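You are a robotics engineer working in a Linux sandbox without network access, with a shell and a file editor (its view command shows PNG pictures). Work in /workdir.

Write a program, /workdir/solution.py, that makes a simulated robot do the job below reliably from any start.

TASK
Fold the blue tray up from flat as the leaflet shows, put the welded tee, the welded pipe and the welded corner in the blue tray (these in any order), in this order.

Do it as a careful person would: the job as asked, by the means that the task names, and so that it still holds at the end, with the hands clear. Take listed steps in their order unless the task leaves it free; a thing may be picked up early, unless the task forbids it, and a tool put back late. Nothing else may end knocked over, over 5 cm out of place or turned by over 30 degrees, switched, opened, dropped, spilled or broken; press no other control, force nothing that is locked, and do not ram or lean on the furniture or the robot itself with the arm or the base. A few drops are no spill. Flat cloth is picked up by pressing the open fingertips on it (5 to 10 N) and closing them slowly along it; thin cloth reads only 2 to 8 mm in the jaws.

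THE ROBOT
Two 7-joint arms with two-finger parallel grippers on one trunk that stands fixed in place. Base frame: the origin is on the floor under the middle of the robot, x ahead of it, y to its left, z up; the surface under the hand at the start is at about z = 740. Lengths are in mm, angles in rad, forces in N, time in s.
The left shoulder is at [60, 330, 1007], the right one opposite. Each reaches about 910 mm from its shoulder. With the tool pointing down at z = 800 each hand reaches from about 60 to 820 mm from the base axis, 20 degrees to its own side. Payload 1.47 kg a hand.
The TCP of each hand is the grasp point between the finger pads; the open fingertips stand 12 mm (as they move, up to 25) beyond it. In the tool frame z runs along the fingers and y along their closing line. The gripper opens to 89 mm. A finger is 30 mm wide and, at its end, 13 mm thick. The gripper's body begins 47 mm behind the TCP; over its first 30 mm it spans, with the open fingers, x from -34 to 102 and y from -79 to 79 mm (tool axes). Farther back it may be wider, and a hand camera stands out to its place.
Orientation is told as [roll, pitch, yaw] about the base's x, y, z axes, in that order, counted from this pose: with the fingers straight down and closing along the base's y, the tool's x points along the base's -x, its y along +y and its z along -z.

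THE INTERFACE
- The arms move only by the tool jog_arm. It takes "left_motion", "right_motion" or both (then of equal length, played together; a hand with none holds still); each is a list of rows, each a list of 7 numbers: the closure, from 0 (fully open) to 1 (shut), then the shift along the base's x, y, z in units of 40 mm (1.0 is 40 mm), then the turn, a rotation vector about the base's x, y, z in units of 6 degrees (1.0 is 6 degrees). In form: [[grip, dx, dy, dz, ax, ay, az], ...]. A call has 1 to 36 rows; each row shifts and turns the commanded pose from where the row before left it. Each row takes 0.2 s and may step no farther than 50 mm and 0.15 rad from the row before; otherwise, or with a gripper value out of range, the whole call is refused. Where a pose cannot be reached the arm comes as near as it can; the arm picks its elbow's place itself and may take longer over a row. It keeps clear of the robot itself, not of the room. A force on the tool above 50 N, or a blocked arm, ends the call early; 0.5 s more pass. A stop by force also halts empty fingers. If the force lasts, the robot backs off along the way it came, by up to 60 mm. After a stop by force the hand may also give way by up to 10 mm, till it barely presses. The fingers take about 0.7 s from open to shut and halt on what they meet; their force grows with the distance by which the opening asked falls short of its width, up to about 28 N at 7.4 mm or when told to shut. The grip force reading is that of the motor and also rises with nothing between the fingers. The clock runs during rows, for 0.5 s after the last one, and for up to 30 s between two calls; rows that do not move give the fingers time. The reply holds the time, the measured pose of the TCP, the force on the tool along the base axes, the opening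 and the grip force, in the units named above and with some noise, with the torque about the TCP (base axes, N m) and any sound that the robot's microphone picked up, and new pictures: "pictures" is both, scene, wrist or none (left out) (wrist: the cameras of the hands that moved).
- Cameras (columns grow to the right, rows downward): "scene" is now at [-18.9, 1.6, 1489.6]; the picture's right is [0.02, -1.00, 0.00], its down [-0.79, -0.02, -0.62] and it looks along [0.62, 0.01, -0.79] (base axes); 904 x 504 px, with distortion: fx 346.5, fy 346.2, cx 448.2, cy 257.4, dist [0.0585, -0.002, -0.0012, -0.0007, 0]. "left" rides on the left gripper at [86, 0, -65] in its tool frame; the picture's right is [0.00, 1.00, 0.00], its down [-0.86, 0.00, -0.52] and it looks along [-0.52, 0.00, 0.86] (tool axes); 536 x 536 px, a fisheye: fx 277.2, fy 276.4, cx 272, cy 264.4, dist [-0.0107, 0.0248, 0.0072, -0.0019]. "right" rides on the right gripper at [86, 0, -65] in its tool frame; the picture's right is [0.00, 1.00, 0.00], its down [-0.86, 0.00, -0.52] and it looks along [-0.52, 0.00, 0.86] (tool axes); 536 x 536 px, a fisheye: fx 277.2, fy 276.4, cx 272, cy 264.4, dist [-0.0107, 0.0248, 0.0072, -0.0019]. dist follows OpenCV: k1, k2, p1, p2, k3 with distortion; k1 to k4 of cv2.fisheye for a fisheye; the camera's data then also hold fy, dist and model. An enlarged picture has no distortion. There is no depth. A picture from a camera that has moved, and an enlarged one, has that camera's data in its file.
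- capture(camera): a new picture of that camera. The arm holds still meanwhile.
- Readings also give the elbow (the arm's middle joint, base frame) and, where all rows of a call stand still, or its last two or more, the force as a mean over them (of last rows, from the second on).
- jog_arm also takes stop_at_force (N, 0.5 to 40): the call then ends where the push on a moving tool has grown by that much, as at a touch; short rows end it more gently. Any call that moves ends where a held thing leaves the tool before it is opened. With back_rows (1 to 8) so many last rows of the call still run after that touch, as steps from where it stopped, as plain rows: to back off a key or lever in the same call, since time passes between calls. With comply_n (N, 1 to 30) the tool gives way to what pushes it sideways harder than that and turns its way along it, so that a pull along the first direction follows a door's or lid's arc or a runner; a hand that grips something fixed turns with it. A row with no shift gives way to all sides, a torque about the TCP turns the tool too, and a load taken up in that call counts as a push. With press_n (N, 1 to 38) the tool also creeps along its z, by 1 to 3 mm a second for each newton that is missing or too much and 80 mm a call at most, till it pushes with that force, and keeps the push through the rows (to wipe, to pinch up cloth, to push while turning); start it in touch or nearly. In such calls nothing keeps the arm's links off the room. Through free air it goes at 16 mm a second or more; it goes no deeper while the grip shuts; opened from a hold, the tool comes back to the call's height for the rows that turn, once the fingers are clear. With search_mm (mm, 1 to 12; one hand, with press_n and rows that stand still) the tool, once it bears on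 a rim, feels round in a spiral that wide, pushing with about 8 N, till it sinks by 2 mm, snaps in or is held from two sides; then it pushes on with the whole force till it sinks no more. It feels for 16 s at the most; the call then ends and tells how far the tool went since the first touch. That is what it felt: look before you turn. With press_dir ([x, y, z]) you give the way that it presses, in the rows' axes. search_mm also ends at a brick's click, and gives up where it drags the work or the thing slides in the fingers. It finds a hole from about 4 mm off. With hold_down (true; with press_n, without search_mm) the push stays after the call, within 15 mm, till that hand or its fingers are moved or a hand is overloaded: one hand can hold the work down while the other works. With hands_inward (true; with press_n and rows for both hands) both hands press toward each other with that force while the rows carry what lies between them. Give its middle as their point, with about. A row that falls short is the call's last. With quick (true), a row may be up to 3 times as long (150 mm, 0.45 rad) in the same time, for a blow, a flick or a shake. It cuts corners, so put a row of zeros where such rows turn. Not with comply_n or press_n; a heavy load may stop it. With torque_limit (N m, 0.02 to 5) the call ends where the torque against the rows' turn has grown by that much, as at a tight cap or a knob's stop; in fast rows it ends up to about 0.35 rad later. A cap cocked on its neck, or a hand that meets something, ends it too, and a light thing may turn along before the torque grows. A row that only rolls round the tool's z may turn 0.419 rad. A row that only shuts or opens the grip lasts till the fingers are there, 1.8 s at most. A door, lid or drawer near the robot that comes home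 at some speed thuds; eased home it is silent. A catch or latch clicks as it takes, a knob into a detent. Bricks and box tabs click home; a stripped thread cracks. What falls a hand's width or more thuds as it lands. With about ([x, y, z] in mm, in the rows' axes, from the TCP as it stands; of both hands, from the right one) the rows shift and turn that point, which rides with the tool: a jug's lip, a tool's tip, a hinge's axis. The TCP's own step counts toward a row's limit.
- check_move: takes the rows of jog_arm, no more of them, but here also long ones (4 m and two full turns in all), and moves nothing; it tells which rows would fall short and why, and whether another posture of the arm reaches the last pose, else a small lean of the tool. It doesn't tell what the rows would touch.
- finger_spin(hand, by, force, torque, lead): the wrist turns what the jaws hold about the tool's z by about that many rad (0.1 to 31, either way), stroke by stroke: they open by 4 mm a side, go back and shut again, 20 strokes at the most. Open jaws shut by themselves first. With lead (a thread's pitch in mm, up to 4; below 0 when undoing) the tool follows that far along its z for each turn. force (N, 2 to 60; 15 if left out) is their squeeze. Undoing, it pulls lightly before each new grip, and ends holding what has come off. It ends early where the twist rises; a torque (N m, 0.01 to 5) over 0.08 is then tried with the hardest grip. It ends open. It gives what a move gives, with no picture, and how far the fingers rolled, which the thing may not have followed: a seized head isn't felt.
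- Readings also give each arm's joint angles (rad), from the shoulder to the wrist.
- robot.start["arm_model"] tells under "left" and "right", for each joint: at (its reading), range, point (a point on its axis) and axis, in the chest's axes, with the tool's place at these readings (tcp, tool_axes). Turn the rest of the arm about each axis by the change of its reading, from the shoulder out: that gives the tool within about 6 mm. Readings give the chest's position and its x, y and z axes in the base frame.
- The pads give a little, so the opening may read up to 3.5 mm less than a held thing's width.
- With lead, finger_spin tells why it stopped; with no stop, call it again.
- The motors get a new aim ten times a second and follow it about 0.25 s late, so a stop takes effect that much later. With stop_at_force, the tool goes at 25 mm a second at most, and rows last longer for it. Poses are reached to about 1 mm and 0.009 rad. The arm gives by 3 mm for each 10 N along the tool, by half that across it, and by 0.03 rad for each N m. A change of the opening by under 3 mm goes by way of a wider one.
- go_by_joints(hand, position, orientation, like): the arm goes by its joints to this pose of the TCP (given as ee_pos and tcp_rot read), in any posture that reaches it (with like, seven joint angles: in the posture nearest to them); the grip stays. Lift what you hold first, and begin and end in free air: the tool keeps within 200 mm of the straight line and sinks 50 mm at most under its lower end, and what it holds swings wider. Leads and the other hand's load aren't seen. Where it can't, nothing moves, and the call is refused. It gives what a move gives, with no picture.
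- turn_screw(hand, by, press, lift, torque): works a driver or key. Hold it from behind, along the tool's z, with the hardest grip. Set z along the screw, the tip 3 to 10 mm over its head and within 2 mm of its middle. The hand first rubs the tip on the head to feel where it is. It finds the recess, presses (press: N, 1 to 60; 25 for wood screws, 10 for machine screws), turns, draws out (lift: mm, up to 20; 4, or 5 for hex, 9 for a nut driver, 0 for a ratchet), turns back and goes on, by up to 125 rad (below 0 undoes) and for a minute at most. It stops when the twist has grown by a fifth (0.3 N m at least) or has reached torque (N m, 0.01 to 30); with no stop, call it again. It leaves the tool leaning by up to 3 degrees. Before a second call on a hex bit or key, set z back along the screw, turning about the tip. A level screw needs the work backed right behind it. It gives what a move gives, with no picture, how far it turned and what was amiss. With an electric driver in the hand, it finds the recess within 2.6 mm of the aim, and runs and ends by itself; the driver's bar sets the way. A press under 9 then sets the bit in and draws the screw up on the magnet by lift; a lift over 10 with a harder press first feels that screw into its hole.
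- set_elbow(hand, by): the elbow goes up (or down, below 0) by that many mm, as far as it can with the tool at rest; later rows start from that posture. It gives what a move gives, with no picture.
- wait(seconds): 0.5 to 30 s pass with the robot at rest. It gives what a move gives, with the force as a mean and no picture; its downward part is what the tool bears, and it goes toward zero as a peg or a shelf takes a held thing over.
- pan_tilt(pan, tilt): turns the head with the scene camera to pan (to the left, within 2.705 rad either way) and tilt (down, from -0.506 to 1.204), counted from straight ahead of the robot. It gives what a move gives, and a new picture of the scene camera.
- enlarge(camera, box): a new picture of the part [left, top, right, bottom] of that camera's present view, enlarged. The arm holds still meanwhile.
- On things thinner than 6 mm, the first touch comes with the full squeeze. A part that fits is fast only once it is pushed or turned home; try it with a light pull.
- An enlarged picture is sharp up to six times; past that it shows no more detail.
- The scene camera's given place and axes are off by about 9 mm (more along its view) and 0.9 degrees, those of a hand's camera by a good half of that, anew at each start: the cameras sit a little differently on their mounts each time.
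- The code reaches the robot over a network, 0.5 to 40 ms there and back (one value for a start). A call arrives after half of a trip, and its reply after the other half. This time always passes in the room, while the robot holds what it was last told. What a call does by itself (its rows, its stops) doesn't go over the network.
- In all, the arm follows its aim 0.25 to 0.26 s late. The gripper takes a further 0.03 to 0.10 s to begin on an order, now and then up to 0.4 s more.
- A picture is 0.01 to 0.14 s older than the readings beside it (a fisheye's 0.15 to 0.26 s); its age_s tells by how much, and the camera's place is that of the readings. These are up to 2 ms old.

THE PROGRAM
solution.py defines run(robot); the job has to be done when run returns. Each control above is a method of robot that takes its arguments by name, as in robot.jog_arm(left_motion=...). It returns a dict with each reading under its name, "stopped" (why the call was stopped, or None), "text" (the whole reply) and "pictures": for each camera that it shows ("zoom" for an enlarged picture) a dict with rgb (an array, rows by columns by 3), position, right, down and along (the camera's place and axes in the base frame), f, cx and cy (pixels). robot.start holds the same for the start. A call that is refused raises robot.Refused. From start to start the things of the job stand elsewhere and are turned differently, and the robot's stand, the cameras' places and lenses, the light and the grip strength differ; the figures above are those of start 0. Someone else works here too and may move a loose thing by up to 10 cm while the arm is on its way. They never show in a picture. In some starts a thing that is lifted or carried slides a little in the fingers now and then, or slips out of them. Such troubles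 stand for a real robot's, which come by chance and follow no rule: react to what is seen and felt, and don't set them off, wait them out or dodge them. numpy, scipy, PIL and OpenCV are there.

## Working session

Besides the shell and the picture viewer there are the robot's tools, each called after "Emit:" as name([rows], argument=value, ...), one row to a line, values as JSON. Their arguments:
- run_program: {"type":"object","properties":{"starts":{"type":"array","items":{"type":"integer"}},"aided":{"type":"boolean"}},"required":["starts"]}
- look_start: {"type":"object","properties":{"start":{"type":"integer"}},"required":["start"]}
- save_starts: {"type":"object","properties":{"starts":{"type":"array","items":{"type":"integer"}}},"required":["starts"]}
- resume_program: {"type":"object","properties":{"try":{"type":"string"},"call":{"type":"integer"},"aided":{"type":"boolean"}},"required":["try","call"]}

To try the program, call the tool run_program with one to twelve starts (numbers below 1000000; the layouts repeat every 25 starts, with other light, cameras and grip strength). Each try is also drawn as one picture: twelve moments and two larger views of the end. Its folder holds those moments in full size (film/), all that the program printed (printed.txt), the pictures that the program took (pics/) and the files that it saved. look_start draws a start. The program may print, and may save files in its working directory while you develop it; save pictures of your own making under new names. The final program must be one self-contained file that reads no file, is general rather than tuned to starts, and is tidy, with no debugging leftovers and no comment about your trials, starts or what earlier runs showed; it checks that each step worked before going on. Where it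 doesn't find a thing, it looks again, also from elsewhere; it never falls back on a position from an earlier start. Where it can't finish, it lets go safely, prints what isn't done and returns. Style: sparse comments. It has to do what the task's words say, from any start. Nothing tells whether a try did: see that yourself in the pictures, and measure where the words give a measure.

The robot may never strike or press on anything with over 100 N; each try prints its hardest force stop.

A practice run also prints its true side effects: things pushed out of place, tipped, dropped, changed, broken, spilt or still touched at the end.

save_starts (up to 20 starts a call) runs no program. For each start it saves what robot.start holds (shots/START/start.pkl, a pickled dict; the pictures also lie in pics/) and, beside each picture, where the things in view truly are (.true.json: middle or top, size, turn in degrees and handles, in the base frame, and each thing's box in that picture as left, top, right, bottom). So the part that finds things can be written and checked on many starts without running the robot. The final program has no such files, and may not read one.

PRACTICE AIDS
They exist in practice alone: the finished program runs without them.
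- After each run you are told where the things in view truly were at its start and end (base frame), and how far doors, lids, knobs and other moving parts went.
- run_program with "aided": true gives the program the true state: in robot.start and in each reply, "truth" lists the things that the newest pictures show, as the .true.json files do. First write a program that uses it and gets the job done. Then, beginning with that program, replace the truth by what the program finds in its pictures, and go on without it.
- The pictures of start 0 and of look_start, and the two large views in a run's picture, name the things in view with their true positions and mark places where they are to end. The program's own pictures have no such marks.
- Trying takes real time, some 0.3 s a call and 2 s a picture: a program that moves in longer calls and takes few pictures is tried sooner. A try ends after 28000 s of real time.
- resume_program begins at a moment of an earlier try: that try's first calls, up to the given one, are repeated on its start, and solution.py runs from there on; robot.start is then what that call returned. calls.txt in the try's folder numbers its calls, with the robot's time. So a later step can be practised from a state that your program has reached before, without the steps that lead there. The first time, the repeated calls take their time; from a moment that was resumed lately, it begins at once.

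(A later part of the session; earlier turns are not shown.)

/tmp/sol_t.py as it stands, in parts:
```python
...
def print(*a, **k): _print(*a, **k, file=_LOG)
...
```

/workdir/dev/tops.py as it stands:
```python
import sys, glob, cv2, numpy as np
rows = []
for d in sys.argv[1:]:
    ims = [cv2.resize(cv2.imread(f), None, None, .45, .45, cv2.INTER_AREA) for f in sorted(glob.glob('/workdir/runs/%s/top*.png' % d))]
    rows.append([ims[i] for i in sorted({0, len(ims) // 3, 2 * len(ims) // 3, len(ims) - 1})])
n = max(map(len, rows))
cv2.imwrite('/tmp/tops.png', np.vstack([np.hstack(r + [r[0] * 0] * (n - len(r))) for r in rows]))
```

```bash
cd /workdir; for s in 101 102 105 106 107 110 111 112 115 116 120 123; do echo "#### $s: $(grep -c '^>>' runs/098_start$s/log.txt) steps; $(grep -E '^(close_end|shift_part|raise_wall|fold_ears|prise|carry|tuck|check|push|drag)[a-z_]*:|STOP|!!|thud|left the tool' runs/098_start$s/log.txt | cut -c1-110 | tr '\n' ';' | cut -c1-600)"; done; grep -n -B3 -A8 STOP runs/098_start101/log.txt | cut -c1-170 | head -50; python3 - <<'E'
import cv2,numpy as np,glob
ims=[]
for s in (101,102,105,106,107,110,111,112,115,116,120,123):
    f=sorted(glob.glob('/workdir/runs/098_start%d/film/*'%s))
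    if s==101: print([x.split('/')[-1] for x in f], cv2.imread('/workdir/runs/098_start101/film.png').shape)
E
```

```text
#### 101: 23 steps; STOP prise_walls: stopped in row 3 (right hand): the force on the tool passed its limit at 52 N (the readings ;STOP prise_flaps: stopped in row 3 (right hand): the force on the tool passed its limit at 50 N (the readings ;STOP prise_flaps: stopped in row 3 (right hand): the force on the tool passed its limit at 50 N (the readings ;STOP prise_flaps: stopped in row 3 (right hand): the force on the tool passed its limit at 50 N (the readings ;STOP prise_flaps: stopped in row 4 (left hand): the force on the tool passed its limit at 50 N (the readings a;
#### 102: 17 steps; 
#### 105: 21 steps; shift_part: the tee slipped out of the fingers;shift_part: the tee slipped out of the fingers;
#### 106: 16 steps; 
#### 107: 18 steps; shift_part: the corner is not where it was;
#### 110: 17 steps; 
#### 111: 19 steps; shift_part: the tee slipped out of the fingers;
#### 112: 16 steps; 
#### 115: 20 steps;    !! hand gap 9 at 14;   !! hand gap 9 at 15;   !! hand gap 12 at 16;
#### 116: 19 steps; shift_part: no tee between the fingers;
#### 120: 15 steps; 
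#### 123: 17 steps; 
19->> 143 prise_walls 0
20-167 470.5 38.4 -0.6 W 0 -0 E+ -1 -1 E- 1 0 F+ -1 6 -5 F- 0 5 -5 
21->> 167 prise_walls 1
22:STOP prise_walls: stopped in row 3 (right hand): the force on the tool passed its limit at 52 N (the readings are from after the stop); the commanded pose is now the m
23-193 458.8 36.8 -1.0 W -0 -0 E+ -1 -1 E- 1 0 F+ -1 6 -6 F- 0 5 -5 
24->> 193 prise_walls 2
25-219 456.0 37.3 -1.2 W 12 13 E+ -1 -0 E- 1 0 F+ -0 5 -5 F- 1 4 -6 
26->> 219 raise_wall left
27-239 455.5 38.9 -0.6 W 82 14 E+ -1 -0 E- -1 0 F+ -0 5 -5 F- 1 5 -6 
28->> 239 raise_wall right
29-259 457.8 38.9 -0.3 W 82 80 E+ -1 -0 E- -1 0 F+ -0 6 -6 F- 0 6 -6 
30->> 259 fold_ears left [-1, 1]
--
32->> 286 fold_ears right [-1, 1]
33-313 453.8 38.7 -0.4 W 74 73 E+ 89 90 E- 94 86 F+ 0 2 -2 F- 0 2 -2 
34->> 313 prise_flaps 0
35:STOP prise_flaps: stopped in row 3 (right hand): the force on the tool passed its limit at 50 N (the readings are from after the stop); the commanded pose is now the m
36-332 453.9 38.7 -0.4 W 74 73 E+ 89 90 E- 94 86 F+ 0 1 -1 F- 0 1 -1 
37->> 332 prise_flaps 1
38:STOP prise_flaps: stopped in row 3 (right hand): the force on the tool passed its limit at 50 N (the readings are from after the stop); the commanded pose is now the m
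39-351 454.1 38.7 -0.4 W 74 73 E+ 89 90 E- 94 86 F+ -0 1 -0 F- 0 -0 0 
40->> 351 prise_flaps 2
41:STOP prise_flaps: stopped in row 3 (right hand): the force on the tool passed its limit at 50 N (the readings are from after the stop); the commanded pose is now the m
42-370 454.0 38.7 -0.4 W 74 73 E+ 88 90 E- 94 86 F+ -0 0 0 F- 0 -0 0 
43->> 370 prise_flaps 3
44:STOP prise_flaps: stopped in row 4 (left hand): the force on the tool passed its limit at 50 N (the readings are from after the stop); the commanded pose is now the me
45-389 453.9 38.7 -0.4 W 74 73 E+ 89 90 E- 94 86 F+ 0 0 -0 F- 0 -0 0 
46->> 389 prise_flaps 4
47-415 454.4 39.2 -0.4 W 73 73 E+ 88 90 E- 94 87 F+ 1 1 16 F- 2 0 18 
48->> 415 tuck_walls left
49-437 451.7 37.1 -0.2 W 83 80 E+ 88 90 E- 89 88 F+ 0 2 16 F- 1 2 18 
50->> 437 close_end left
51-  > 467 heard: click, click
52-479 452.7 36.7 -0.2 W 87 94 E+ 90 90 E- 87 80 F+ 89 90 90 F- 0 1 19 
['00_0s.png', '01_38s.png', '02_84s.png', '03_126s.png', '04_185s.png', '05_274s.png', '06_342s.png', '07_543s.png', '08_753s.png', '09_930s.png', '10_1095s.png', '11_1226s.png'] (1000, 1280, 3)
```

```bash
cd /workdir; python3 - <<'E'
import cv2,numpy as np,glob
ims=[]
for s in (101,102,105,106,107,110,111,112,115,116,120,123):
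    i=cv2.imread('/workdir/runs/098_start%d/film.png'%s)[520:1000,0:640]
    ims.append(cv2.putText(cv2.resize(i,(400,300),interpolation=cv2.INTER_AREA),str(s),(5,290),0,.7,(0,0,255),2))
cv2.imwrite('/tmp/a.png',np.vstack([np.hstack(ims[k:k+4]) for k in (0,4,8)]))
E
cat src/d_fold.py | sed -n 1,125p
```

```text
class Pair:
    """Both hands, shut, facing each other across the blank. The left one stands toward the yaw."""

    def __init__(self, arms, centre, yaw, mirrored):
        self.arms, self.mirrored = arms, mirrored
        self.floor = dict.fromkeys(HANDS, 0.0)
        self.bias = {h: np.zeros(2) for h in HANDS}
        self.put(centre, yaw)

    def put(self, centre, yaw):
        self.centre = centre
        self.out = {h: rz(yaw) @ vec(SIDE[h], 0, 0) for h in HANDS}
        self.axes = {'left': rz(yaw) @ DOWN, 'right': rz(yaw - 180 * self.mirrored) @ DOWN}

    def corner(self, hand):
        return vec(-15 * np.sign(self.axes[hand][:, 0] @ self.out[hand]), 0, 24.5)

    def pose(self, hand, x, z, push=0, lift=0, lean=1, roll=0):
        """The fingertips' inner edge x out from the centre and z up, bearing the forces push and lift."""
        out = self.out[hand]
        rot = turn(-out * np.radians(roll)) @ turn(np.cross(UP, out) * np.radians(lean)) @ self.axes[hand]
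        place = self.centre + out * x + UP * (z + self.floor[hand]) - rot @ self.corner(hand)
        return place - self.arms.give(hand, out * push + UP * lift), rot, 1

    def move(self, *way, **how):
        self.arms.both({h: [self.pose(h, *w) for w in way] for h in HANDS}, **how)

    def where(self, hand):
        place, rot = self.arms.pose(hand)
        offset = place + rot @ self.corner(hand) - self.centre
        return offset @ self.out[hand], offset[2] - self.floor[hand]

    def squeeze(self):
        return np.mean([self.arms.force(h) @ self.out[h] for h in HANDS])

    def land(self, x):
        """Sets the fingertips on the table; one beyond its edge stays a little below it."""
        for hand in HANDS:
            self.arms.move(hand, self.pose(hand, x, 130))
        self.move((x, 25))
        self.arms.settle(*HANDS)
        self.move((x, 8), step=20)
        depth = dict.fromkeys(HANDS, -0.5)
        for _ in range(3):
            self.arms.both({h: [self.pose(h, x, depth[h], lift=3)] * 4 for h in HANDS}, step=5)
            free = [h for h in HANDS if self.arms.force(h)[2] < 2]
            if not free:
                break
            for hand in free:
                depth[hand] -= 2
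        for hand in HANDS:
            self.floor[hand] += 0 if hand in free else self.where(hand)[1]

    def track(self, x, z, push, lift=0):
        """Moves both hands, then corrects their aims toward the squeeze and the height that were asked."""
        self.arms.both({h: [self.pose(h, x + self.bias[h][0], z + self.bias[h][1], push, lift)] * 3 for h in HANDS},
                       step=4)
        off_middle = (self.where('left')[0] - self.where('right')[0]) / 2
        for hand in HANDS:
            self.bias[hand][0] += np.clip(0.42 * (self.squeeze() - push) - 0.7 * off_middle * SIDE[hand], -3, 3)
            if z > 0:
                self.bias[hand][1] += np.clip(0.7 * (z - self.where(hand)[1]), -2, 2)


def carry(arms, tray, stations):
    """Slides the flat blank through (x, y, yaw) stations, squeezed between two opposite edges."""
    across = abs(tray.yaw) > 35
    edge, push = (WALL_EDGE, 15) if across else (FLAP_EDGE, 9)
    first = (tray.yaw + (0 if across else 90)) % 180
    offset = vec(0, 40 * across, 0)
    pair = Pair(arms, tray.centre + rz(first) @ offset, first, True)
    pair.land(edge + 14)
    pair.move((edge + 2, 0, 0, 1.5), step=4)
    for _ in range(3):
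        pair.track(edge, 0, push, 2)
    for x, y, yaw in stations:
        if pair.squeeze() < push / 4:
            break
        now = first + yaw - tray.yaw
        pair.put(vec(x, y, TABLE) + rz(now) @ offset, now)
        arms.both({h: [pair.pose(h, edge + pair.bias[h][0], 0, push, 2)] for h in HANDS}, step=6, swing=0.04)
        pair.track(edge, 0, push, 2)
    pair.move((edge + 10, 2), step=5)
    pair.move((edge + 10, 130))


def prise(pair, hinge, first_push, stages):
    """Squeezes two opposite edges and lifts them by friction till their creases yield."""
    edge = hinge + WALL
    pair.land(edge + 12)
    pair.move((edge + 2, 0, 0, 1.5), step=4)
    pair.track(edge, 0, first_push, 1.5)
    pair.track(edge, 7, first_push)
    for angle, push, lift in stages:
        pair.track(hinge + WALL * cos(angle), WALL * sin(angle) - angle / 15, push, lift)
    x, z = hinge + WALL * cos(angle), WALL * sin(angle)
    pair.move((x - 1, z - 4), (edge + 8, z - 6), (edge + 14, z), step=6)
    pair.move((edge + 14, 130))


def prise_walls(arms, tray, attempt):
    more = 4 * attempt
    prise(Pair(arms, tray.centre, tray.yaw, False), HALF_WIDTH, 12,
          ((7, 25 + more, 0), (14, 25 + more, 1), (22, 23 + more, 4), (31, 18 + more, 5)))


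def prise_flaps(arms, tray, attempt):
    more = 2 * attempt
    prise(Pair(arms, tray.centre, tray.yaw + 90, True), FLAP_EDGE - WALL, 9,
          ((7, 14 + more, 0), (14, 14 + more, 1), (24, 13 + more, 2), (35, 13 + more, 5), (47, 12 + more, 8)))


def raise_wall(arms, tray, hand):
    """Pushes a prised long wall far over, against its springing back; the other hand is a fence behind the tray."""
    pair = Pair(arms, tray.centre, tray.yaw, False)
    fence, opposite = OTHER[hand], tray.bend['wall', -SIDE[hand]]

    def at_edge(angle, push, drop):
        x = HALF_WIDTH + WALL * cos(angle) + 1.5 * sin(angle) - 0.65 * push
        return pair.pose(hand, x, WALL * sin(angle) - drop, push, 2, 1, np.clip((angle - 22) / 3, 0, 12))

    def on_face(angle, radius, push, lean, lift=0):
        return pair.pose(hand, 68 + radius * cos(angle) - 0.65 * push, 1.5 + radius * sin(angle), push, lift, lean, 12)
```

View /tmp/a.png

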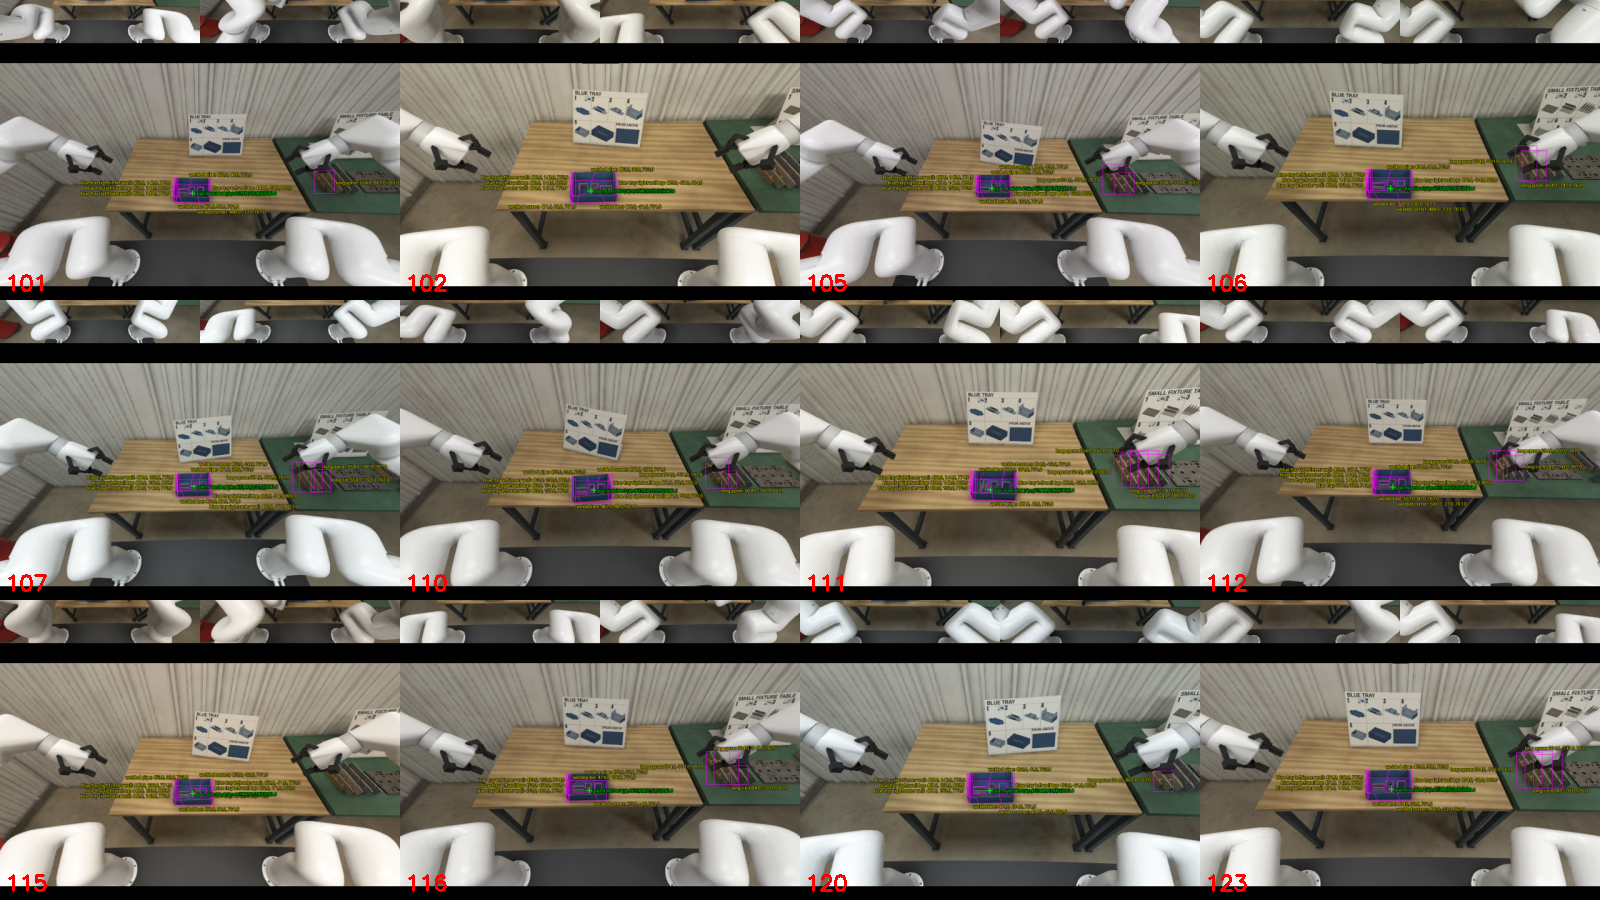

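```bash
cd /workdir; awk '($1>=314 && $1<=326)||($1>=371 && $1<=382)||($1>=390 && $1<=408)||($1>=144&&$1<=160)||($1>=176&&$1<=186)' runs/098_start101/trace.txt | cut -d'|' -f1 | cut -c1-120; echo; grep -n "prise_flaps" -A1 runs/098_start102/log.txt | head -3 | cut -c1-120; grep -c prise_ runs/098_*/log.txt | tr '\n' ' '
```

```text
144 jog_ l [643.   42.5 158.3] [ 0.2 -0.1 -0.1] w0.0 r [ 440.1 -460.1  260.2] [ 0.4 -0.3  0.3] w89.0 
145 jog_ l [643.1  42.4 158.2] [0.4 0.8 0.4] w0.0 r [333.5  38.3 152.5] [-0.5 -0.4 -1. ] w0.0 
146 jog_ l [642.   43.   50.7] [-0.5  0.9 -0.2] w0.0 r [331.6  39.1  47.9] [-1.1  0.  -0.2] w0.0 
147 jog_ l [642.2  43.1  50.7] [0.4 0.  0.1] w0.0 r [331.8  39.1  47.9] [-0.4 -0.2  0.3] w0.0 
148 jog_ l [645.1  39.9  32.2] [ 0.2 -0.4  0.3] w0.0 r [329.5  39.   31.1] [ 0.5 -1.  -0.8] w0.0 
149 jog_ l [645.6  38.6  24.5] [-1.4  0.6  4.3] w0.0 r [329.5  40.4  24.4] [-1.5 -1.4  3.9] w0.0 
150 jog_ l [636.7  37.5  24.4] [ 1.3 -0.1  3.5] w0.0 r [340.1  40.1  24.7] [-0.2  0.2 -0.3] w0.0 
151 jog_ l [628.9  35.4  24.3] [3.2 1.3 7. ] w0.0 r [348.9  40.7  28.8] [ 0.3 -0.6 -0.1] w0.0 
152 jog_ l [620.8  33.7  27.8] [ 0.7  0.3 -0.8] w0.0 r [351.9  42.   35.7] [ 0.6 -0.7  0.2] w0.0 
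153 jog_ l [610.   29.2  27. ] [1.4 0.8 3.9] w0.0 r [364.4  40.3  37.2] [-0.1  0.  -0.1] w0.0 
154 jog_ l [602.8  28.6  33.8] [-1.  -0.3 -0.1] w0.0 r [368.3  40.1  42.1] [-0.3  0.3  0.2] w0.0 
155 jog_ l [598.9  30.2  42.4] [-0.1  0.2 -0.1] w0.0 r [371.9  39.5  45.7] [0.2 0.3 0.5] w0.0 
156 jog_ l [594.9  32.8  52.7] [0.3 0.2 0.2] w0.0 r [374.8  39.   51.4] [-0.6  0.   0. ] w0.0 
157 jog_ l [647.6  37.9  55.1] [ 0.   0.7 -0.1] w0.0 r [326.9  40.4  57.1] [ 0.6  0.1 -0.3] w0.0 
158 jog_ l [648.1  36.6 153.5] [0.8 0.2 0.3] w0.0 r [328.5  39.7 153.6] [0.  0.1 0.2] w0.0 
159 jog_ l [479.8 296.4 241.6] [0.1 0.3 0. ] w88.6 r [328.3  40.3 153.4] [-0.1  0.  -0.3] w0.0 
160 go_b l [439.5 460.8 259.7] [-0.8  0.2  0.1] w88.6 r [328.   40.3 153.5] [-0.8  0.6  0.4] w0.0 
176 jog_ l [617.4  34.8  24.6] [1.  0.  2.8] w0.0 r [314.1  39.6  18.5] [-14.    2.4  -0.8] w0.2 
177 jog_ l [607.6  32.8  24.5] [3.3 0.4 5.5] w0.0 r [314.4  39.6  18.8] [-26.9   0.7   0.4] w0.2 
178 jog_ l [608.6  31.8  29.1] [ 0.4  0.  -0.2] w0.0 r [314.6  39.4  20.7] [-28.5   2.3  -8.8] w0.2 
179 jog_ l [597.7  27.1  27. ] [0.6 0.1 3.1] w0.0 r [315.1  39.5  21.4] [-45.    1.3 -14.9] w0.2 
180 jog_ l [597.7  27.4  27.9] [-0.6  0.1 -0.6] w0.0 r [315.3  39.7  22.4] [-0.7  0.4 -0.3] w0.2 
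181 jog_ l [598.   27.5  28.1] [0.9 0.9 1.4] w14.0 r [315.1  39.5  21.5] [-1.8  1.2 -0.5] w0.2 
182 jog_ l [598.9  26.5 137.1] [-0.1 -1.   1. ] w14.0 r [315.1  39.4  21.5] [-2.5  0.7 -0.4] w0.2 
183 jog_ l [598.9  26.6 137.2] [-0.4 -0.3 -0.4] w14.0 r [315.1  40.6  21.9] [-3.8  1.2  0.6] w13.5 
184 jog_ l [599.   26.6 137.2] [-0.2  0.3  0.5] w14.0 r [315.3  39.3 140.3] [-0.3 -0.7 -0.2] w13.9 
185 jog_ l [475.3 303.2 240.3] [-0.2 -0.8  0. ] w88.9 r [315.5  39.1 140.1] [-0.3  0.2 -0.5] w13.9 
186 go_b l [439.6 459.8 260. ] [ 0.6 -0.3  0.3] w88.9 r [315.1  39.1 140.2] [ 0.  -0.5  0.4] w13.9 
314 jog_ l [457.4 305.9 155. ] [-0.2 -0.1  0.5] w0.2 r [ 439.7 -460.4  260.2] [0.8 0.4 0.4] w89.0 
315 jog_ l [457.4 306.2 155. ] [-0.1 -0.1  0. ] w0.2 r [ 454.1 -229.   156.9] [-0.4 -0.1  0.2] w0.0 
316 jog_ l [456.3 306.3  47.8] [ 0.2 -0.4 -0.6] w0.2 r [ 453.5 -228.    52.2] [ 0.6  0.6 -0.3] w0.0 
317 jog_ l [456.1 306.   47.9] [-0.4 -0.1  0.3] w0.2 r [ 453.3 -227.8   52.3] [ 0.1 -0.4 -0.5] w0.0 
318 jog_ l [456.7 305.   31.7] [-0.5  1.3 -0.4] w0.2 r [ 450.9 -227.9   30.9] [ 0.4  0.3 -0.6] w0.0 
319 jog_ l [455.4 304.9  24.8] [0.2 0.6 0.1] w0.2 r [ 450.  -227.7   25. ] [ 0.5  0.  -0.9] w0.0 
320 jog_ l [455.6 305.   25.4] [-0.2  0.7  0.6] w13.8 r [ 449.8 -227.7   24.9] [0.2 0.2 0.8] w0.0 
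321 jog_ l [454.  304.5 140.5] [ 0.8 -0.9  0. ] w13.8 r [ 449.6 -227.7   24.9] [ 0.2 -1.   2.9] w0.0 
322 jog_ l [454.  304.4 140.2] [0.1 0.9 0.3] w13.8 r [ 450.  -227.7   25.5] [ 1.5 -0.1  1.6] w13.8 
323 jog_ l [454.  304.3 140.2] [-0.8  0.1 -0.2] w13.8 r [ 449.7 -228.3  139.2] [ 1.  -1.2  0.1] w14.1 
324 jog_ l [481.5 298.5 239.5] [ 0.7 -0.3 -0.8] w88.9 r [ 449.9 -228.3  138.9] [-0.5 -0.5 -0.5] w14.1 
325 go_b l [440.2 460.4 260. ] [ 0.2  0.2 -0.6] w88.9 r [ 450.  -228.2  138.9] [-0.4 -0.1  0.5] w14.1 
326 jog_ l [440.2 459.9 260.3] [0.2 0.2 0.3] w88.9 r [ 449.9 -228.2  138.9] [-0.6 -0.7  0.2] w14.1 
371 jog_ l [454.4 304.5 154.6] [1.2 0.2 0.9] w0.1 r [ 440.1 -459.7  260.2] [0.2 0.1 0.3] w88.9 
372 jog_ l [454.4 304.4 154.3] [-0.3 -0.6 -0.4] w0.1 r [ 454.3 -228.4  153.2] [ 0.6 -0.2 -0.1] w0.0 
373 jog_ l [455.5 304.6  49.3] [ 0.2 -0.2  0.2] w0.1 r [ 453.8 -225.3   47. ] [-0.1 -0.4  0.1] w0.0 
374 jog_ l [455.4 304.3  49.4] [-0.5  0.1 -0.4] w0.1 r [ 453.8 -225.    47.2] [ 0.8  0.  -0.5] w0.0 
375 jog_ l [456.3 305.3  31.9] [ 0.6 -0.2 -0.3] w0.1 r [ 452.1 -228.7   32.8] [ 1.2 -0.4 -0.4] w0.0 
376 jog_ l [455.2 305.   24.7] [-0.2 -0.1 -1.2] w0.1 r [ 450.  -229.7   24.8] [ 0.8  0.  -0.2] w0.0 
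377 jog_ l [454.7 305.1  25.2] [-1.3  0.1  2.5] w13.6 r [ 450.  -229.7   24.9] [-0.4  0.3 -0.1] w0.0 
378 jog_ l [453.9 304.6 140.4] [ 0.8  0.5 -0.3] w13.8 r [ 450.1 -229.8   24.9] [0.3 0.3 0.4] w0.0 
379 jog_ l [453.9 304.5 140.2] [-0.2 -0.9 -0.1] w13.8 r [ 450.3 -229.7   25.5] [-0.5 -0.4  2.2] w14.0 
380 jog_ l [454.  304.5 140.1] [ 0.1 -0.4 -0.7] w13.8 r [ 450.3 -228.   141.2] [ 0.3  0.4 -0.2] w14.0 
381 jog_ l [481.7 299.  236.4] [-0.4  0.  -1. ] w88.8 r [ 449.9 -228.5  141.1] [-0.5 -0.4  1.1] w14.0 
382 go_b l [440.1 460.2 260. ] [ 0.1  0.4 -0.7] w88.8 r [ 449.9 -228.4  141.1] [ 0.6 -0.3 -0.3] w14.0 
390 jog_ l [455.1 304.9 152.9] [-0.5  0.4  0.7] w0.0 r [ 440.4 -460.1  259.9] [ 0.5  0.9 -0.6] w88.7 
391 jog_ l [454.9 304.6 152.8] [-0.4 -0.3 -1.3] w0.0 r [ 451.5 -228.2  154.7] [-0.5  0.   0.3] w0.1 
392 jog_ l [456.8 306.3  48.7] [0.3 0.2 0.1] w0.0 r [ 452.2 -227.5   50.2] [ 0.6 -0.5  0.5] w0.1 
393 jog_ l [456.7 306.4  48.7] [-0.1 -0.1  0.5] w0.0 r [ 452.1 -227.4   50.2] [ 0.5  0.  -0.5] w0.1 
394 jog_ l [455.7 305.3  33.2] [ 0.8  0.4 -0.5] w0.0 r [ 452.7 -228.    31.2] [-0.1 -0.8 -0.3] w0.1 
395 jog_ l [454.2 305.   24.6] [ 1.  -1.4  1.5] w0.0 r [ 450.4 -227.8   24.5] [-3.7  0.9 12.4] w0.1 
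396 jog_ l [454.2 305.   24.5] [-1.6 -1.2  8.5] w0.0 r [ 450.4 -227.8   24.6] [-2.7  1.1 11.6] w0.1 
397 jog_ l [453.6 292.8  24.7] [0.1 1.1 1.8] w0.0 r [ 449.9 -219.4   24.5] [-1.4 -3.9  8.1] w0.1 
398 jog_ l [454.  291.2  24.6] [0.3 8.6 0.8] w0.0 r [ 450.4 -217.5   24.6] [ -1.7 -11.1   6.4] w0.1 
399 jog_ l [453.2 293.   31.8] [-0.5  8.9 -0.1] w0.0 r [ 450.3 -214.8   30.6] [ 0.4 -8.9 -0.2] w0.1 
400 jog_ l [456.4 291.7  32.8] [-0.1 18.4  2.1] w0.0 r [ 451.7 -214.5   32.6] [ -1.1 -20.1   2.3] w0.1 
401 jog_ l [456.3 290.7  40.7] [-0.6 20.7  3.9] w0.0 r [ 452.5 -213.3   38.5] [ -1.6 -23.5   2.5] w0.1 
402 jog_ l [456.5 287.9  49.6] [-2.3 23.7  7.6] w0.0 r [ 452.2 -209.8   49.8] [ -2.  -22.7   7.4] w0.1 
403 jog_ l [456.2 282.8  59.4] [-2.1 23.6 12. ] w0.0 r [ 452.4 -204.8   59.5] [ -1.5 -21.7  11.8] w0.1 
404 jog_ l [456.4 275.3  68.1] [-3.3 21.2 18.3] w0.0 r [ 452.6 -195.4   70.2] [ -4.  -18.   17.8] w0.1 
405 jog_ l [454.  304.7  70. ] [ 0.1 -0.7 -0.9] w0.0 r [ 450.6 -229.6   69.3] [ 0.4 -0.4  0.4] w0.1 
406 jog_ l [454.2 306.8 153.6] [-0.6 -0.4 -0.7] w0.0 r [ 451.  -231.3  153.2] [-1.9  0.7 -0.4] w0.1 
407 jog_ l [477.7 296.4 240.6] [-0.2 -0.1 -0.2] w88.8 r [ 450.4 -232.2  152.9] [-0.3 -0.1 -0.1] w0.1 
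408 go_b l [440.1 459.8 260. ] [-0.6 -0.6  0. ] w88.8 r [ 450.5 -232.1  152.9] [-0.7 -0.7  0. ] w0.1 

29:>> 271 prise_flaps 0
30-297 484.2 39.7 1.1 W 74 73 E+ 93 91 E- 91 90 F+ 0 1 12 F- 1 1 12 
runs/098_start101/log.txt:13 runs/098_start102/log.txt:2 runs/098_start105/log.txt:2 runs/098_start106/log.txt:2 runs/098_start107/log.txt:2 runs/098_start110/log.txt:2 runs/098_start111/log.txt:2 runs/098_start112/log.txt:2 runs/098_start115/log.txt:3 runs/098_start116/log.txt:3 runs/098_start120/log.txt:2 runs/098_start123/log.txt:3 
```

```bash
cd /workdir; for s in 115 116 123; do echo "## $s"; grep -E -A1 '^>> [0-9]+ prise' runs/098_start$s/log.txt | grep -v '^--' | cut -c1-110; grep -m1 -o 'front [0-9]*' runs/098_start$s/log.txt; done; grep -o 'front [0-9]*' runs/098_start101/log.txt | tr '\n' ' '; sed -n 1,19p runs/098_start101/log.txt | cut -c1-140; grep -v '^[0-9]' runs/098_start105/log.txt | tail -32 | cut -c1-140; grep -E '==|push|drag' runs/098_start115/log.txt | cut -c1-150
```

```text
## 115
>> 204 prise_walls 0
232 465.4 37.8 -0.2 W 0 -0 E+ 1 0 E- -0 0 F+ 0 5 -5 F- -0 5 -5 
>> 232 prise_walls 1
258 463.1 39.8 0.1 W 12 13 E+ 0 -0 E- -0 -0 F+ 0 4 -5 F- 0 6 -6 
>> 352 prise_flaps 0
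377 465.8 40.1 1.7 W 74 72 E+ 91 92 E- 90 87 F+ 1 1 10 F- 0 1 13 
front 323
## 116
>> 121 prise_walls 0
147 477.4 42.8 -0.4 W -1 -0 E+ -0 -0 E- 1 1 F+ -0 5 -5 F- -0 4 -3 
>> 147 prise_walls 1
173 477.7 43.6 -0.8 W 10 12 E+ -1 -1 E- 1 0 F+ -1 6 -5 F- -0 3 -2 
>> 267 prise_flaps 0
292 478.2 48.4 1.9 W 76 74 E+ 93 91 E- 90 92 F+ 0 2 11 F- -0 3 10 
front 369
## 123
>> 120 prise_walls 0
146 482.7 40.1 0.2 W 0 0 E+ 0 -0 E- -0 -0 F+ 0 6 -6 F- -0 5 -5 
>> 146 prise_walls 1
172 484.5 41.0 0.2 W 13 13 E+ 1 1 E- -0 0 F+ 1 3 -4 F- 0 5 -5 
>> 266 prise_flaps 0
291 490.6 42.2 0.5 W 73 75 E+ 92 93 E- 93 89 F+ 1 -0 13 F- 0 2 10 
front 371
front 319 front 319 front 319 front 319 front 319 front 319 front 319 front 319 == 10 t=11 T 489 -19 21 L 797 -132 0 | true 
31 488.9 -19.6 20.9 W -0 0 E+ -1 -0 E- 1 -0 F+ -0 2 -3 F- 0 2 -2 
   parts tee/0(537 366 127) corner/None(558 -295 6) pipe/None(634 -308 69) front 319 leaflet 797 -135 -0.5
>> 39 shift_part tee/0(537 366 127)
   pick left tee/0(536 368 -52) yaw 38 lean 0 w 6
   width 5.8
   to tee/0(540 430 -45)
58 489.0 -19.5 20.9 W -1 0 E+ -1 -0 E- 1 -0 F+ -0 2 -2 F- -0 2 -2 
   parts tee/0(540 429 -46) corner/None(559 -296 7) pipe/None(634 -308 113) front 319 leaflet 797 -135 -0.5
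>> 66 shift_part corner/None(559 -296 7)
   pick right corner/None(558 -294 5) yaw -175 lean -0 w 6
   width 6.1
   to corner/None(560 -370 -4)
85 489.0 -19.5 20.9 W -1 0 E+ -1 0 E- 1 -0 F+ -0 2 -3 F- -0 2 -2 
   parts tee/0(540 430 -46) corner/None(562 -369 -3) pipe/None(634 -308 199) front 319 leaflet 797 -135 -0.5
>> 93 carry
118 487.6 40.3 -0.1 W -0 -0 E+ -1 -1 E- 0 1 F+ -0 4 -4 F- 0 4 -4 
   parts tee/0(540 430 -46) corner/None(562 -369 356) pipe/None(634 -308 27) front 319 leaflet 797 -135 -0.5
>> 143 prise_walls 0
   pick right pipe/None(375 -412 85) yaw -185 lean -0 w 32
   width 33.3
   to pipe/None(488 44 180)
   parts tee/0(621 290 -86) corner/None(660 -329 259) front 322 leaflet 709 -43 -12.0
>> 459 shift_part tee/0(621 290 -86)
   pick left tee/0(622 292 95) yaw 185 lean -0 w 6
   width 6.0
   to tee/0(488 100 0)
shift_part: the tee slipped out of the fingers
>> 467 check_inside
   inside pipe/None(492 42 166)
   parts tee/0(621 290 93) corner/None(660 -329 261) front 322 leaflet 708 -43 -12.0
>> 481 shift_part tee/0(621 290 93)
   pick left tee/0(621 293 93) yaw 183 lean -0 w 6
   width 5.9
   to tee/0(488 100 0)
shift_part: the tee slipped out of the fingers
>> 489 check_inside
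   inside pipe/None(491 42 189)
   parts tee/0(622 293 91) corner/None(660 -329 261) front 322 leaflet 709 -42 -12.0
>> 503 shift_part tee/0(622 293 91)
   pick left tee/0(622 295 93) yaw 183 lean -0 w 6
   width 5.8
   to tee/0(468 100 0)
   parts corner/None(660 -329 259) front 322 leaflet 709 -43 -12.0
>> 526 shift_part corner/None(660 -329 259)
   pick right corner/None(662 -326 260) yaw -100 lean -0 w 6
   width 5.8
   to corner/None(488 -12 270)
   parts front 322 leaflet 708 -42 -12.0
>> 546 check_inside
   inside corner/None(491 -16 272) tee/0(470 105 0) pipe/None(491 42 212)
== 11 t=15 T 582 -187 11 L 767 -153 -11 | true 
>> 12 push
stopped in row 3 (left hand): the arm was blocked; the commanded pose is now the measured one == 69 t=105 T 587 -191 12 L 792 -160 -6 | true 
== 186 t=315 T 486 41 0 L 758 -152 -11 | true 
```

```bash
cd /workdir; cat src/e_parts.py
```

```text
class Grasp:
    """A way to hold a part: the point between the fingertips, the hand's yaw, and its lean about the closing line."""

    def __init__(self, part, point, yaw, lean, width):
        self.part, self.yaw, self.lean, self.width = part, yaw, lean, width
        self.point = point + UP * 15 * abs(sin(lean))

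    def pose(self, gap, lift=0, part=None):
        """The waypoint with the fingers a gap wider than the part, which may lie elsewhere."""
        part = part or self.part
        rot = rz(self.yaw + part.yaw - self.part.yaw) @ ry(self.lean) @ DOWN
        place = tip_at(part.at(*self.part.local(self.point)) + UP * lift, rot, closure(self.width))[0]
        return place, rot, 1 if gap is None else closure(self.width + gap)


def cloud(things):
    return np.vstack([thing.points() for thing in things])


def hover(arms, hand, place, height, things):
    """Brings a hand's camera over a place, or as near to that as it safely can."""
    way = (place - shoulder(hand)) * (1, 1, 0)
    rot = rz(heading(way) + 20 * SIDE[hand]) @ DOWN
    poses = [(shoulder(hand) + way / norm(way) * reach + UP * height, rot, 0)
             for reach in np.arange(min(norm(way), 620), 0, -20)]
    pose = next(pose for pose in poses if clearance(pose, cloud(things)) > 15)
    arms.move(hand, (pose[0] + UP * 50, rot, 0), pose, *STILL * 2)


def plan_grasp(arms, hand, part, things):
    """The most upright grasp that the arm reaches and that leaves room round the hand."""
    points, options = cloud(things), []
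    for point, line, width in part.grasps():
        yaw = wrist_yaw(hand, point, line)
        outward = cos(yaw - heading(point - shoulder(hand)))
        for lean in (0, 15, 30, 40):
            grasp = Grasp(part, point, yaw, -lean * np.sign(outward), width)
            room = min(clearance(grasp.pose(24, lift), points) for lift in (0, 25, 50, 90))
            options.append((lean + 0.15 * width - 5 * abs(outward) + 6 * max(0, 12 - room), grasp))
    for _, grasp in sorted(options, key=lambda option: option[0]):
        if arms.reaches(hand, grasp.pose(24, 90), grasp.pose(24)):
            return grasp
    raise Trouble(f'the {part.name} is out of reach')


def pick(arms, hand, grasp):
    arms.move(hand, grasp.pose(24, 90), grasp.pose(24, 45))
    arms.settle(hand)
    arms.move(hand, grasp.pose(24, 40))
    if arms.feel(hand, grasp.pose(24)[0], 6) > 6:
        raise Trouble(f'the fingers met something over the {grasp.part.name}')
    arms.move(hand, (None, None, closure(grasp.width + 6)), (None, None, 1), *STILL * 3)
    if not grasp.width - 4.5 < arms.width(hand) < grasp.width + 8:
        raise Trouble(f'no {grasp.part.name} between the fingers')


def bring(arms, hand, grasp, goal, floor):
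    """Lifts the held part over everything and sets it down gently as the goal shows it."""
    halfway = goal.moved(*(grasp.part.centre[:2] + goal.centre[:2]) / 2, (grasp.part.yaw + goal.yaw) / 2)
    ways = ([grasp.pose(None, 90)], [grasp.pose(None, 90, halfway), grasp.pose(None, 90, goal)],
            [grasp.pose(None, floor + 25, goal)])
    for way in ways:
        if not arms.move(hand, *way, step=20, swing=0.1, carrying=True) or arms.width(hand) < max(2, grasp.width - 8):
            raise Trouble(f'the {grasp.part.name} slipped out of the fingers')
    arms.feel(hand, grasp.pose(None, floor - 2, goal)[0], 3)
    arms.move(hand, (None, None, closure(grasp.width + 14)), *STILL * 2)
    arms.move(hand, (arms.aim[hand][0] + UP * 100, None, None), step=25)


def goal_in_tray(hand, grasp, tray, inside):
    """Where in the tray the held part goes: with most room for it and for the hand, the pipe nearest the middle."""
    def room(goal):
        gaps = [clearance(grasp.pose(14, CARD, goal), cloud([tray] + inside)),
                *((HALF_WIDTH - 2, HALF_LENGTH - 8) - np.abs(tray.local(goal.points())[:, :2]).max(axis=0)),
                *(norm(goal.points()[::4, None] - other.points()[::4]).min() for other in inside)]
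        return min(*gaps, 10) - 0.05 * abs(abs(tray.local(goal.centre)[1]) - 56 * (goal.name != 'pipe'))

    goals = [grasp.part.moved(*tray.at(x, y, 0)[:2],
                              grasp.part.yaw - grasp.yaw + wrist_yaw(hand, tray.at(x, y, 0), tray.yaw + line))
             for x in (0, -20, 20) for y in SIDE[hand] * vec(56, 28, 0, -28, -56) for line in (0, 90)]
    return max(goals, key=room)
```

```bash
cd /workdir; for p in "115 204" "116 121" "123 120" "116 147" "102 $(grep -m1 prise_walls runs/098_start102/log.txt | cut -d' ' -f2)"; do set -- $p; echo "## $1 $2"; awk -v a=$2 '$1>=a+6 && $1<=a+14' runs/098_start$1/trace.txt | cut -d'|' -f1 | sed -E 's/ w[0-9.]+//g; s/jog_ //; s/ +/ /g'; done
```

```text
## 115 204
210 l [649.5 42.6 24.4] [-1.9 1. 5.7] r [334.9 37.9 24.5] [-1.1 0.1 0.7] 
211 l [649.5 42.6 24.4] [-2.1 0.4 5.4] r [334.9 37.9 24.5] [-1. -0.6 4.7] 
212 l [641.2 43.6 24.4] [1.4 0.2 3.9] r [345. 37.7 26.5] [-0.1 -0.5 0.8] 
213 l [631.6 40.5 24.3] [3.8 0.9 6.7] r [355.4 39.1 29.5] [-0.4 -0.7 -0.2] 
214 l [625.1 39. 26.8] [-0.5 -0.2 0.8] r [359.5 39.1 37. ] [0.1 0. 0.3] 
215 l [612. 33.7 26.7] [0.1 0.1 0. ] r [370.1 38.3 38.8] [-0.4 -0.1 0.1] 
216 l [606.2 34.4 34.4] [-0.7 0.1 0.4] r [374.7 38. 43.6] [-0.4 0.2 -0.2] 
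217 l [601.1 36.3 41.9] [ 0.6 -0.9 0.5] r [378.1 37.8 46.9] [0.4 0.2 0.3] 
218 l [597.1 38.5 54.1] [0.1 0.3 0.1] r [381.8 37.2 53.5] [-0.1 -0.7 -0.2] 
## 116 121
127 l [636.2 40.8 24.6] [-0.4 0.9 4.1] r [319.2 42.5 22.8] [-0.9 -0.2 0.2] 
128 l [636.2 40.8 24.6] [-0.4 0.5 6. ] r [319.2 42.5 20.8] [-0.3 -0.4 -0.4] 
129 l [636.2 40.8 24.6] [0.7 0.5 4.6] r [319.1 42.5 18.9] [ 0.6 -0.3 -0.2] 
130 l [625.8 40.9 24.7] [0.7 0.2 2.5] r [329. 42.9 23. ] [-0.2 -0.3 0.5] 
131 l [621.2 39. 24.4] [11.9 1.8 4.6] r [332.6 43.6 24.1] [-11.4 -0.1 0.1] 
132 l [621.2 39.2 28.5] [11.1 -0.2 -0.1] r [332.5 44.2 31.5] [-11.5 -0.6 0.9] 
133 l [619.5 38.4 30.8] [27. 0.8 -1.1] r [332.4 45.8 32.5] [-27.3 1.1 0.6] 
134 l [621.5 39. 38.6] [28.2 0. -0.3] r [334.1 45.5 38.4] [-28.6 -0.2 -0.9] 
135 l [621. 41.5 45.5] [27.6 0.8 -0.6] r [333.6 44.6 44.5] [-27.9 -0.3 -0.2] 
## 123 120
126 l [637.9 40.4 24.4] [-2.2 1.7 5.1] r [324. 37.5 21.4] [-0.7 -0.3 -0.7] 
127 l [637.9 40.4 24.4] [-1.5 1.2 4.6] r [323.7 37.3 19.1] [-0.3 0.4 -1.2] 
128 l [637.9 40.4 24.4] [-2.3 1.5 5.6] r [323.5 37.6 16.8] [ 0. -0.4 -0.3] 
129 l [628.8 40.3 24.5] [1.5 0.2 2.1] r [334.8 37.5 22. ] [ 0.8 -0.1 0.5] 
130 l [625.4 39.6 24.4] [12.5 -0.1 4.6] r [336.8 37.6 23.5] [-10.2 -1.1 0.9] 
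131 l [625.2 39.9 29.3] [14.2 0.6 0. ] r [336.7 38.6 30.2] [-13.3 0.2 -0.8] 
132 l [624.4 39.6 30.3] [25.7 0.6 -0.1] r [336.9 40.3 32.5] [-26.8 -1.2 0.8] 
133 l [625. 39.8 37.8] [27.9 0.3 -0.6] r [337.5 39.3 38.5] [-28.2 -0.1 -0.7] 
134 l [624.7 41.1 45.5] [27.7 -0.3 0.4] r [337. 38.3 45.1] [-27.5 -1.8 0.2] 
## 116 147
153 l [634.7 42.2 24.5] [-0.9 0.4 6.2] r [320.6 42.9 22.7] [-0.3 0. -0.3] 
154 l [634.7 42.2 24.5] [-0.8 1.2 5.1] r [320.5 42.9 20.8] [ 0. 0.1 -0.4] 
155 l [634.7 42.2 24.5] [-1.7 0.7 6.4] r [321.4 43. 18.9] [-0.2 -0.1 0.7] 
156 l [625.7 42.2 24.6] [2.2 0.5 2.8] r [331.9 43.6 23.2] [ 0. -0.8 1. ] 
157 l [622. 41.1 24.5] [12.7 0.4 4. ] r [333.6 44.9 24.7] [-11.1 0.4 -0.2] 
158 l [621.2 40.8 29. ] [13. -0.9 0. ] r [332.7 45.4 31.4] [-14. -0.6 0. ] 
159 l [619.2 39.5 29.9] [28.1 0. 0.7] r [332.8 46.8 33.9] [-27.4 0. 0.9] 
160 l [617.9 39.3 39.3] [29.8 -1.3 1.5] r [334.7 47.1 39.5] [-31.1 0.4 3.2] 
161 l [616.4 40. 47.2] [28.2 -1.1 4.5] r [337.4 47. 46.9] [-31.3 -0.3 6. ] 
## 102 151
157 l [634.7 40.8 24.6] [ 0.1 -0.4 3.6] r [321.6 35.7 21.2] [ 0.5 -0.1 -1.5] 
158 l [634.7 40.8 24.6] [ 1.4 -0.1 3.1] r [321.5 35.9 20.2] [-0.5 -0.8 0.4] 
159 l [634.7 40.8 24.6] [0.6 0.3 4.3] r [322.4 35.7 17.8] [-0.2 -0.5 -0.5] 
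160 l [625. 39.9 24.6] [ 1.8 -0.1 2.1] r [332. 36.3 22.1] [ 0. -0.1 -0.1] 
161 l [621.2 40.2 24.7] [13.9 -0.1 2.9] r [332.4 36.8 23.6] [-12.5 -0.6 0.3] 
162 l [622.6 40.2 30. ] [14. 0.2 -1. ] r [334.1 38. 31.5] [-13.4 -1.2 -0.2] 
163 l [620. 39.5 31.2] [25. 1. 0.] r [333.2 39. 32.4] [-25.8 -1. 0. ] 
164 l [619.8 39.5 39. ] [25.3 0. 1.1] r [336.1 39.3 39.7] [-25.5 -1.2 0.7] 
165 l [617.7 39.4 46.6] [23.7 1.2 3.3] r [338.2 39. 46.7] [-24.2 0.7 4.4] 
```

```bash
cd /workdir; f(){ awk -v a=$2 -v b=$3 -v k=$4 '$1>=a && $1<=b && (NR%k==0)' runs/097_start$1/trace.txt | cut -d'|' -f1 | sed -E 's/ w[0-9.]+//g; s/jog_ //; s/\.[0-9]//g; s/\. / /g; s/ +/ /g'; }; echo 69; f 69 246 296 2; echo; f 69 452 492 3; echo 67; f 67 140 196 2; python3 dev/tops.py 097_start69 097_start67
```

```text
69
246 l [728 66 32] [-0 -0 0] r [564 37 52] [ 0 -1 0] 
248 l [727 66 33] [ 0 -0 -1] r [568 35 31] [-8 -6 27] 
250 wait l [729 70 31] [-1 -1 0] r [568 35 31] [-8 -6 35] 
252 wait l [730 71 31 ] [-6 -3 0] r [568 35 31 ] [-7 -5 36] 
254 wait l [731 71 30] [-7 -5 3] r [569 35 31 ] [-5 -5 38] 
256 wait l [732 72 30] [-12 -7 5] r [570 36 30] [-2 -2 36] 
258 wait l [734 73 30] [-16 -7 7] r [571 36 30] [ 0 -0 34] 
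260 wait l [735 73 30] [-20 -10 8] r [572 36 30] [ 2 2 36] 
262 wait l [736 73 30] [-21 -7 10] r [573 36 30] [ 3 3 37] 
264 wait l [736 73 30] [-23 -9 10] r [573 37 30] [ 3 3 36] 
266 wait l [738 73 30] [-21 -8 10 ] r [574 37 30] [ 7 5 36] 
268 wait l [738 74 30] [-23 -9 10] r [574 37 30] [ 6 4 38] 
270 wait l [739 74 30] [-23 -10 12 ] r [575 37 30] [ 9 5 36] 
272 wait l [747 86 28] [-4 -2 4] r [574 34 30] [ 0 -3 46] 
274 wait l [751 85 32] [-8 -2 6] r [575 34 30] [ 2 -2 39] 
276 wait l [754 87 34] [-9 -3 7] r [575 34 30] [ 1 -3 38] 
278 wait l [756 87 36] [-16 -6 11] r [575 34 30] [ 2 -3 37] 
280 wait l [758 87 36] [-17 -5 10] r [576 34 30] [ 5 -0 34] 
282 wait l [758 86 38] [-5 -3 7] r [575 35 31 ] [ 2 -2 22] 
284 l [758 85 40] [0 0 0] r [575 33 31] [-1 -3 19] 
286 l [758 85 40] [0 0 0] r [577 34 32] [ 0 -0 1] 
288 wait l [758 85 40] [ 0 -0 0] r [576 33 32] [0 0 1] 
290 wait l [758 85 40] [-0 0 0 ] r [577 32 31] [ 1 -0 0] 
292 l [539 329 218] [-0 0 0] r [ 524 -147 118] [-1 0 -0] 
294 go_b l [440 460 259] [-0 -0 -1 ] r [ 524 -147 118] [ 0 0 -0] 
296 l [440 460 259] [-0 0 0] r [ 478 -299 240] [-0 0 -0] 

453 l [818 130 34] [ 0 0 -0] r [636 111 51] [0 0 0] 
456 wait l [819 133 32] [ 0 0 -0] r [640 120 29] [-4 -5 36 ] 
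459 l [824 138 30] [-0 -0 -0] r [640 120 29] [-4 -5 32 ] 
462 wait l [826 140 30] [ 0 -0 -0] r [639 120 29] [-5 -6 37] 
465 l [831 141 29] [ 0 -0 0] r [640 120 30] [-1 -1 5] 
468 l [835 142 31] [ 0 1 -0] r [640 120 29] [-2 -2 20] 
471 wait l [836 142 31] [0 0 0 ] r [639 120 29] [-2 -2 26] 
474 l [840 143 30] [-0 -0 0 ] r [639 119 28] [ 1 -0 37] 
477 wait l [843 144 29] [ 0 -0 0] r [639 119 28] [ 1 -0 39] 
480 l [847 145 31 ] [-0 0 -0] r [639 119 30] [-0 -0 1] 
483 l [851 146 30] [-0 0 -0] r [639 120 29] [ 1 2 17] 
486 wait l [852 146 30] [0 0 0] r [639 120 29 ] [ 1 0 26] 
489 l [853 147 31.] [-0 0 -0] r [639 120 29] [-3 -2 21] 
492 wait l [853 147 31] [-0 0 0 ] r [639 120 29] [-1 -2 26] 
67
140 l [711 62 34] [-0 0 -0] r [561 17 30] [-7 -7 27] 
142 wait l [712 66 35] [-3 0 4] r [561 17 30] [-5 -5 34] 
144 wait l [714 67 36.] [-11 -0 6] r [562 17 30] [-5 -4 37 ] 
146 wait l [716 68 35] [-16 -2 9] r [563 17 30] [-1 -2 37] 
148 wait l [717 71 35] [-19 -3 11] r [563 17 30] [ 0 -1 36] 
150 wait l [719 72 35] [-19 -4 11] r [564 17 30] [ 2 -0 36] 
152 wait l [720 73 35] [-23 -4 13] r [565 18 30] [ 3 0 36] 
154 wait l [723 74 36] [-20 -4 13] r [565 18 30 ] [ 6 3 37 ] 
156 wait l [724 74 37 ] [-21 -3 13] r [565 18 30 ] [ 6 3 37] 
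158 wait l [725 74 37] [-23 -3 13] r [566 18 30 ] [ 6 3 37] 
160 wait l [728 76 37] [-20 -4 14 ] r [566 18 30] [ 7 4 36] 
162 wait l [729 76 37] [-22 -4 12] r [567 18 30 ] [ 8 4 37 ] 
164 wait l [730 76 37] [-25 -4 14] r [567 18 30 ] [ 8 5 38 ] 
166 wait l [735 81 37] [-12 -3 10] r [567 18 29] [ 9 5 38] 
168 wait l [736 81 37] [-12 -3 4] r [567 18 29] [11 7 34] 
170 wait l [738 79 38] [-1 -1 4] r [566 16 32] [-0 -0 0] 
172 wait l [742 82 36 ] [ 0 -0 -0] r [569 18 31] [1 0 6] 
174 l [744 81 38 ] [ 0 -0 -0] r [566 15 31] [-0 -1 19] 
176 l [746 84 35] [ 0 -1 0] r [564 13 31] [-0 0 1 ] 
178 wait l [748 83 35] [-0 -0 -0] r [564 13 31] [-1 -3 14] 
180 wait l [751 84 34] [ 0 -0 0] r [564 12 31 ] [ 3 0 16] 
182 wait l [754 85 35 ] [-0 -0 0] r [564 12 30] [ 6 3 20] 
184 l [755 84 34] [0 0 0] r [563 10 31] [2 1 8 ] 
186 l [755 84 34] [0 0 0] r [562 10 31] [0 0 0] 
188 wait l [755 84 34] [ 0 -0 0] r [563 11 31] [-0 -1 11 ] 
190 wait l [755 84 34] [ 0 -0 0] r [565 11 33] [ 0 -0 -0] 
192 wait l [755 84 34] [-1 -0 0] r [564 11 32] [ 0 -0 0] 
194 l [539 330 219] [ 0 -0 0] r [ 509 -163 119] [-0 0 0] 
196 go_b l [440 459 259] [-0 0 -0] r [ 509 -162 119] [-0 0 0] 
```

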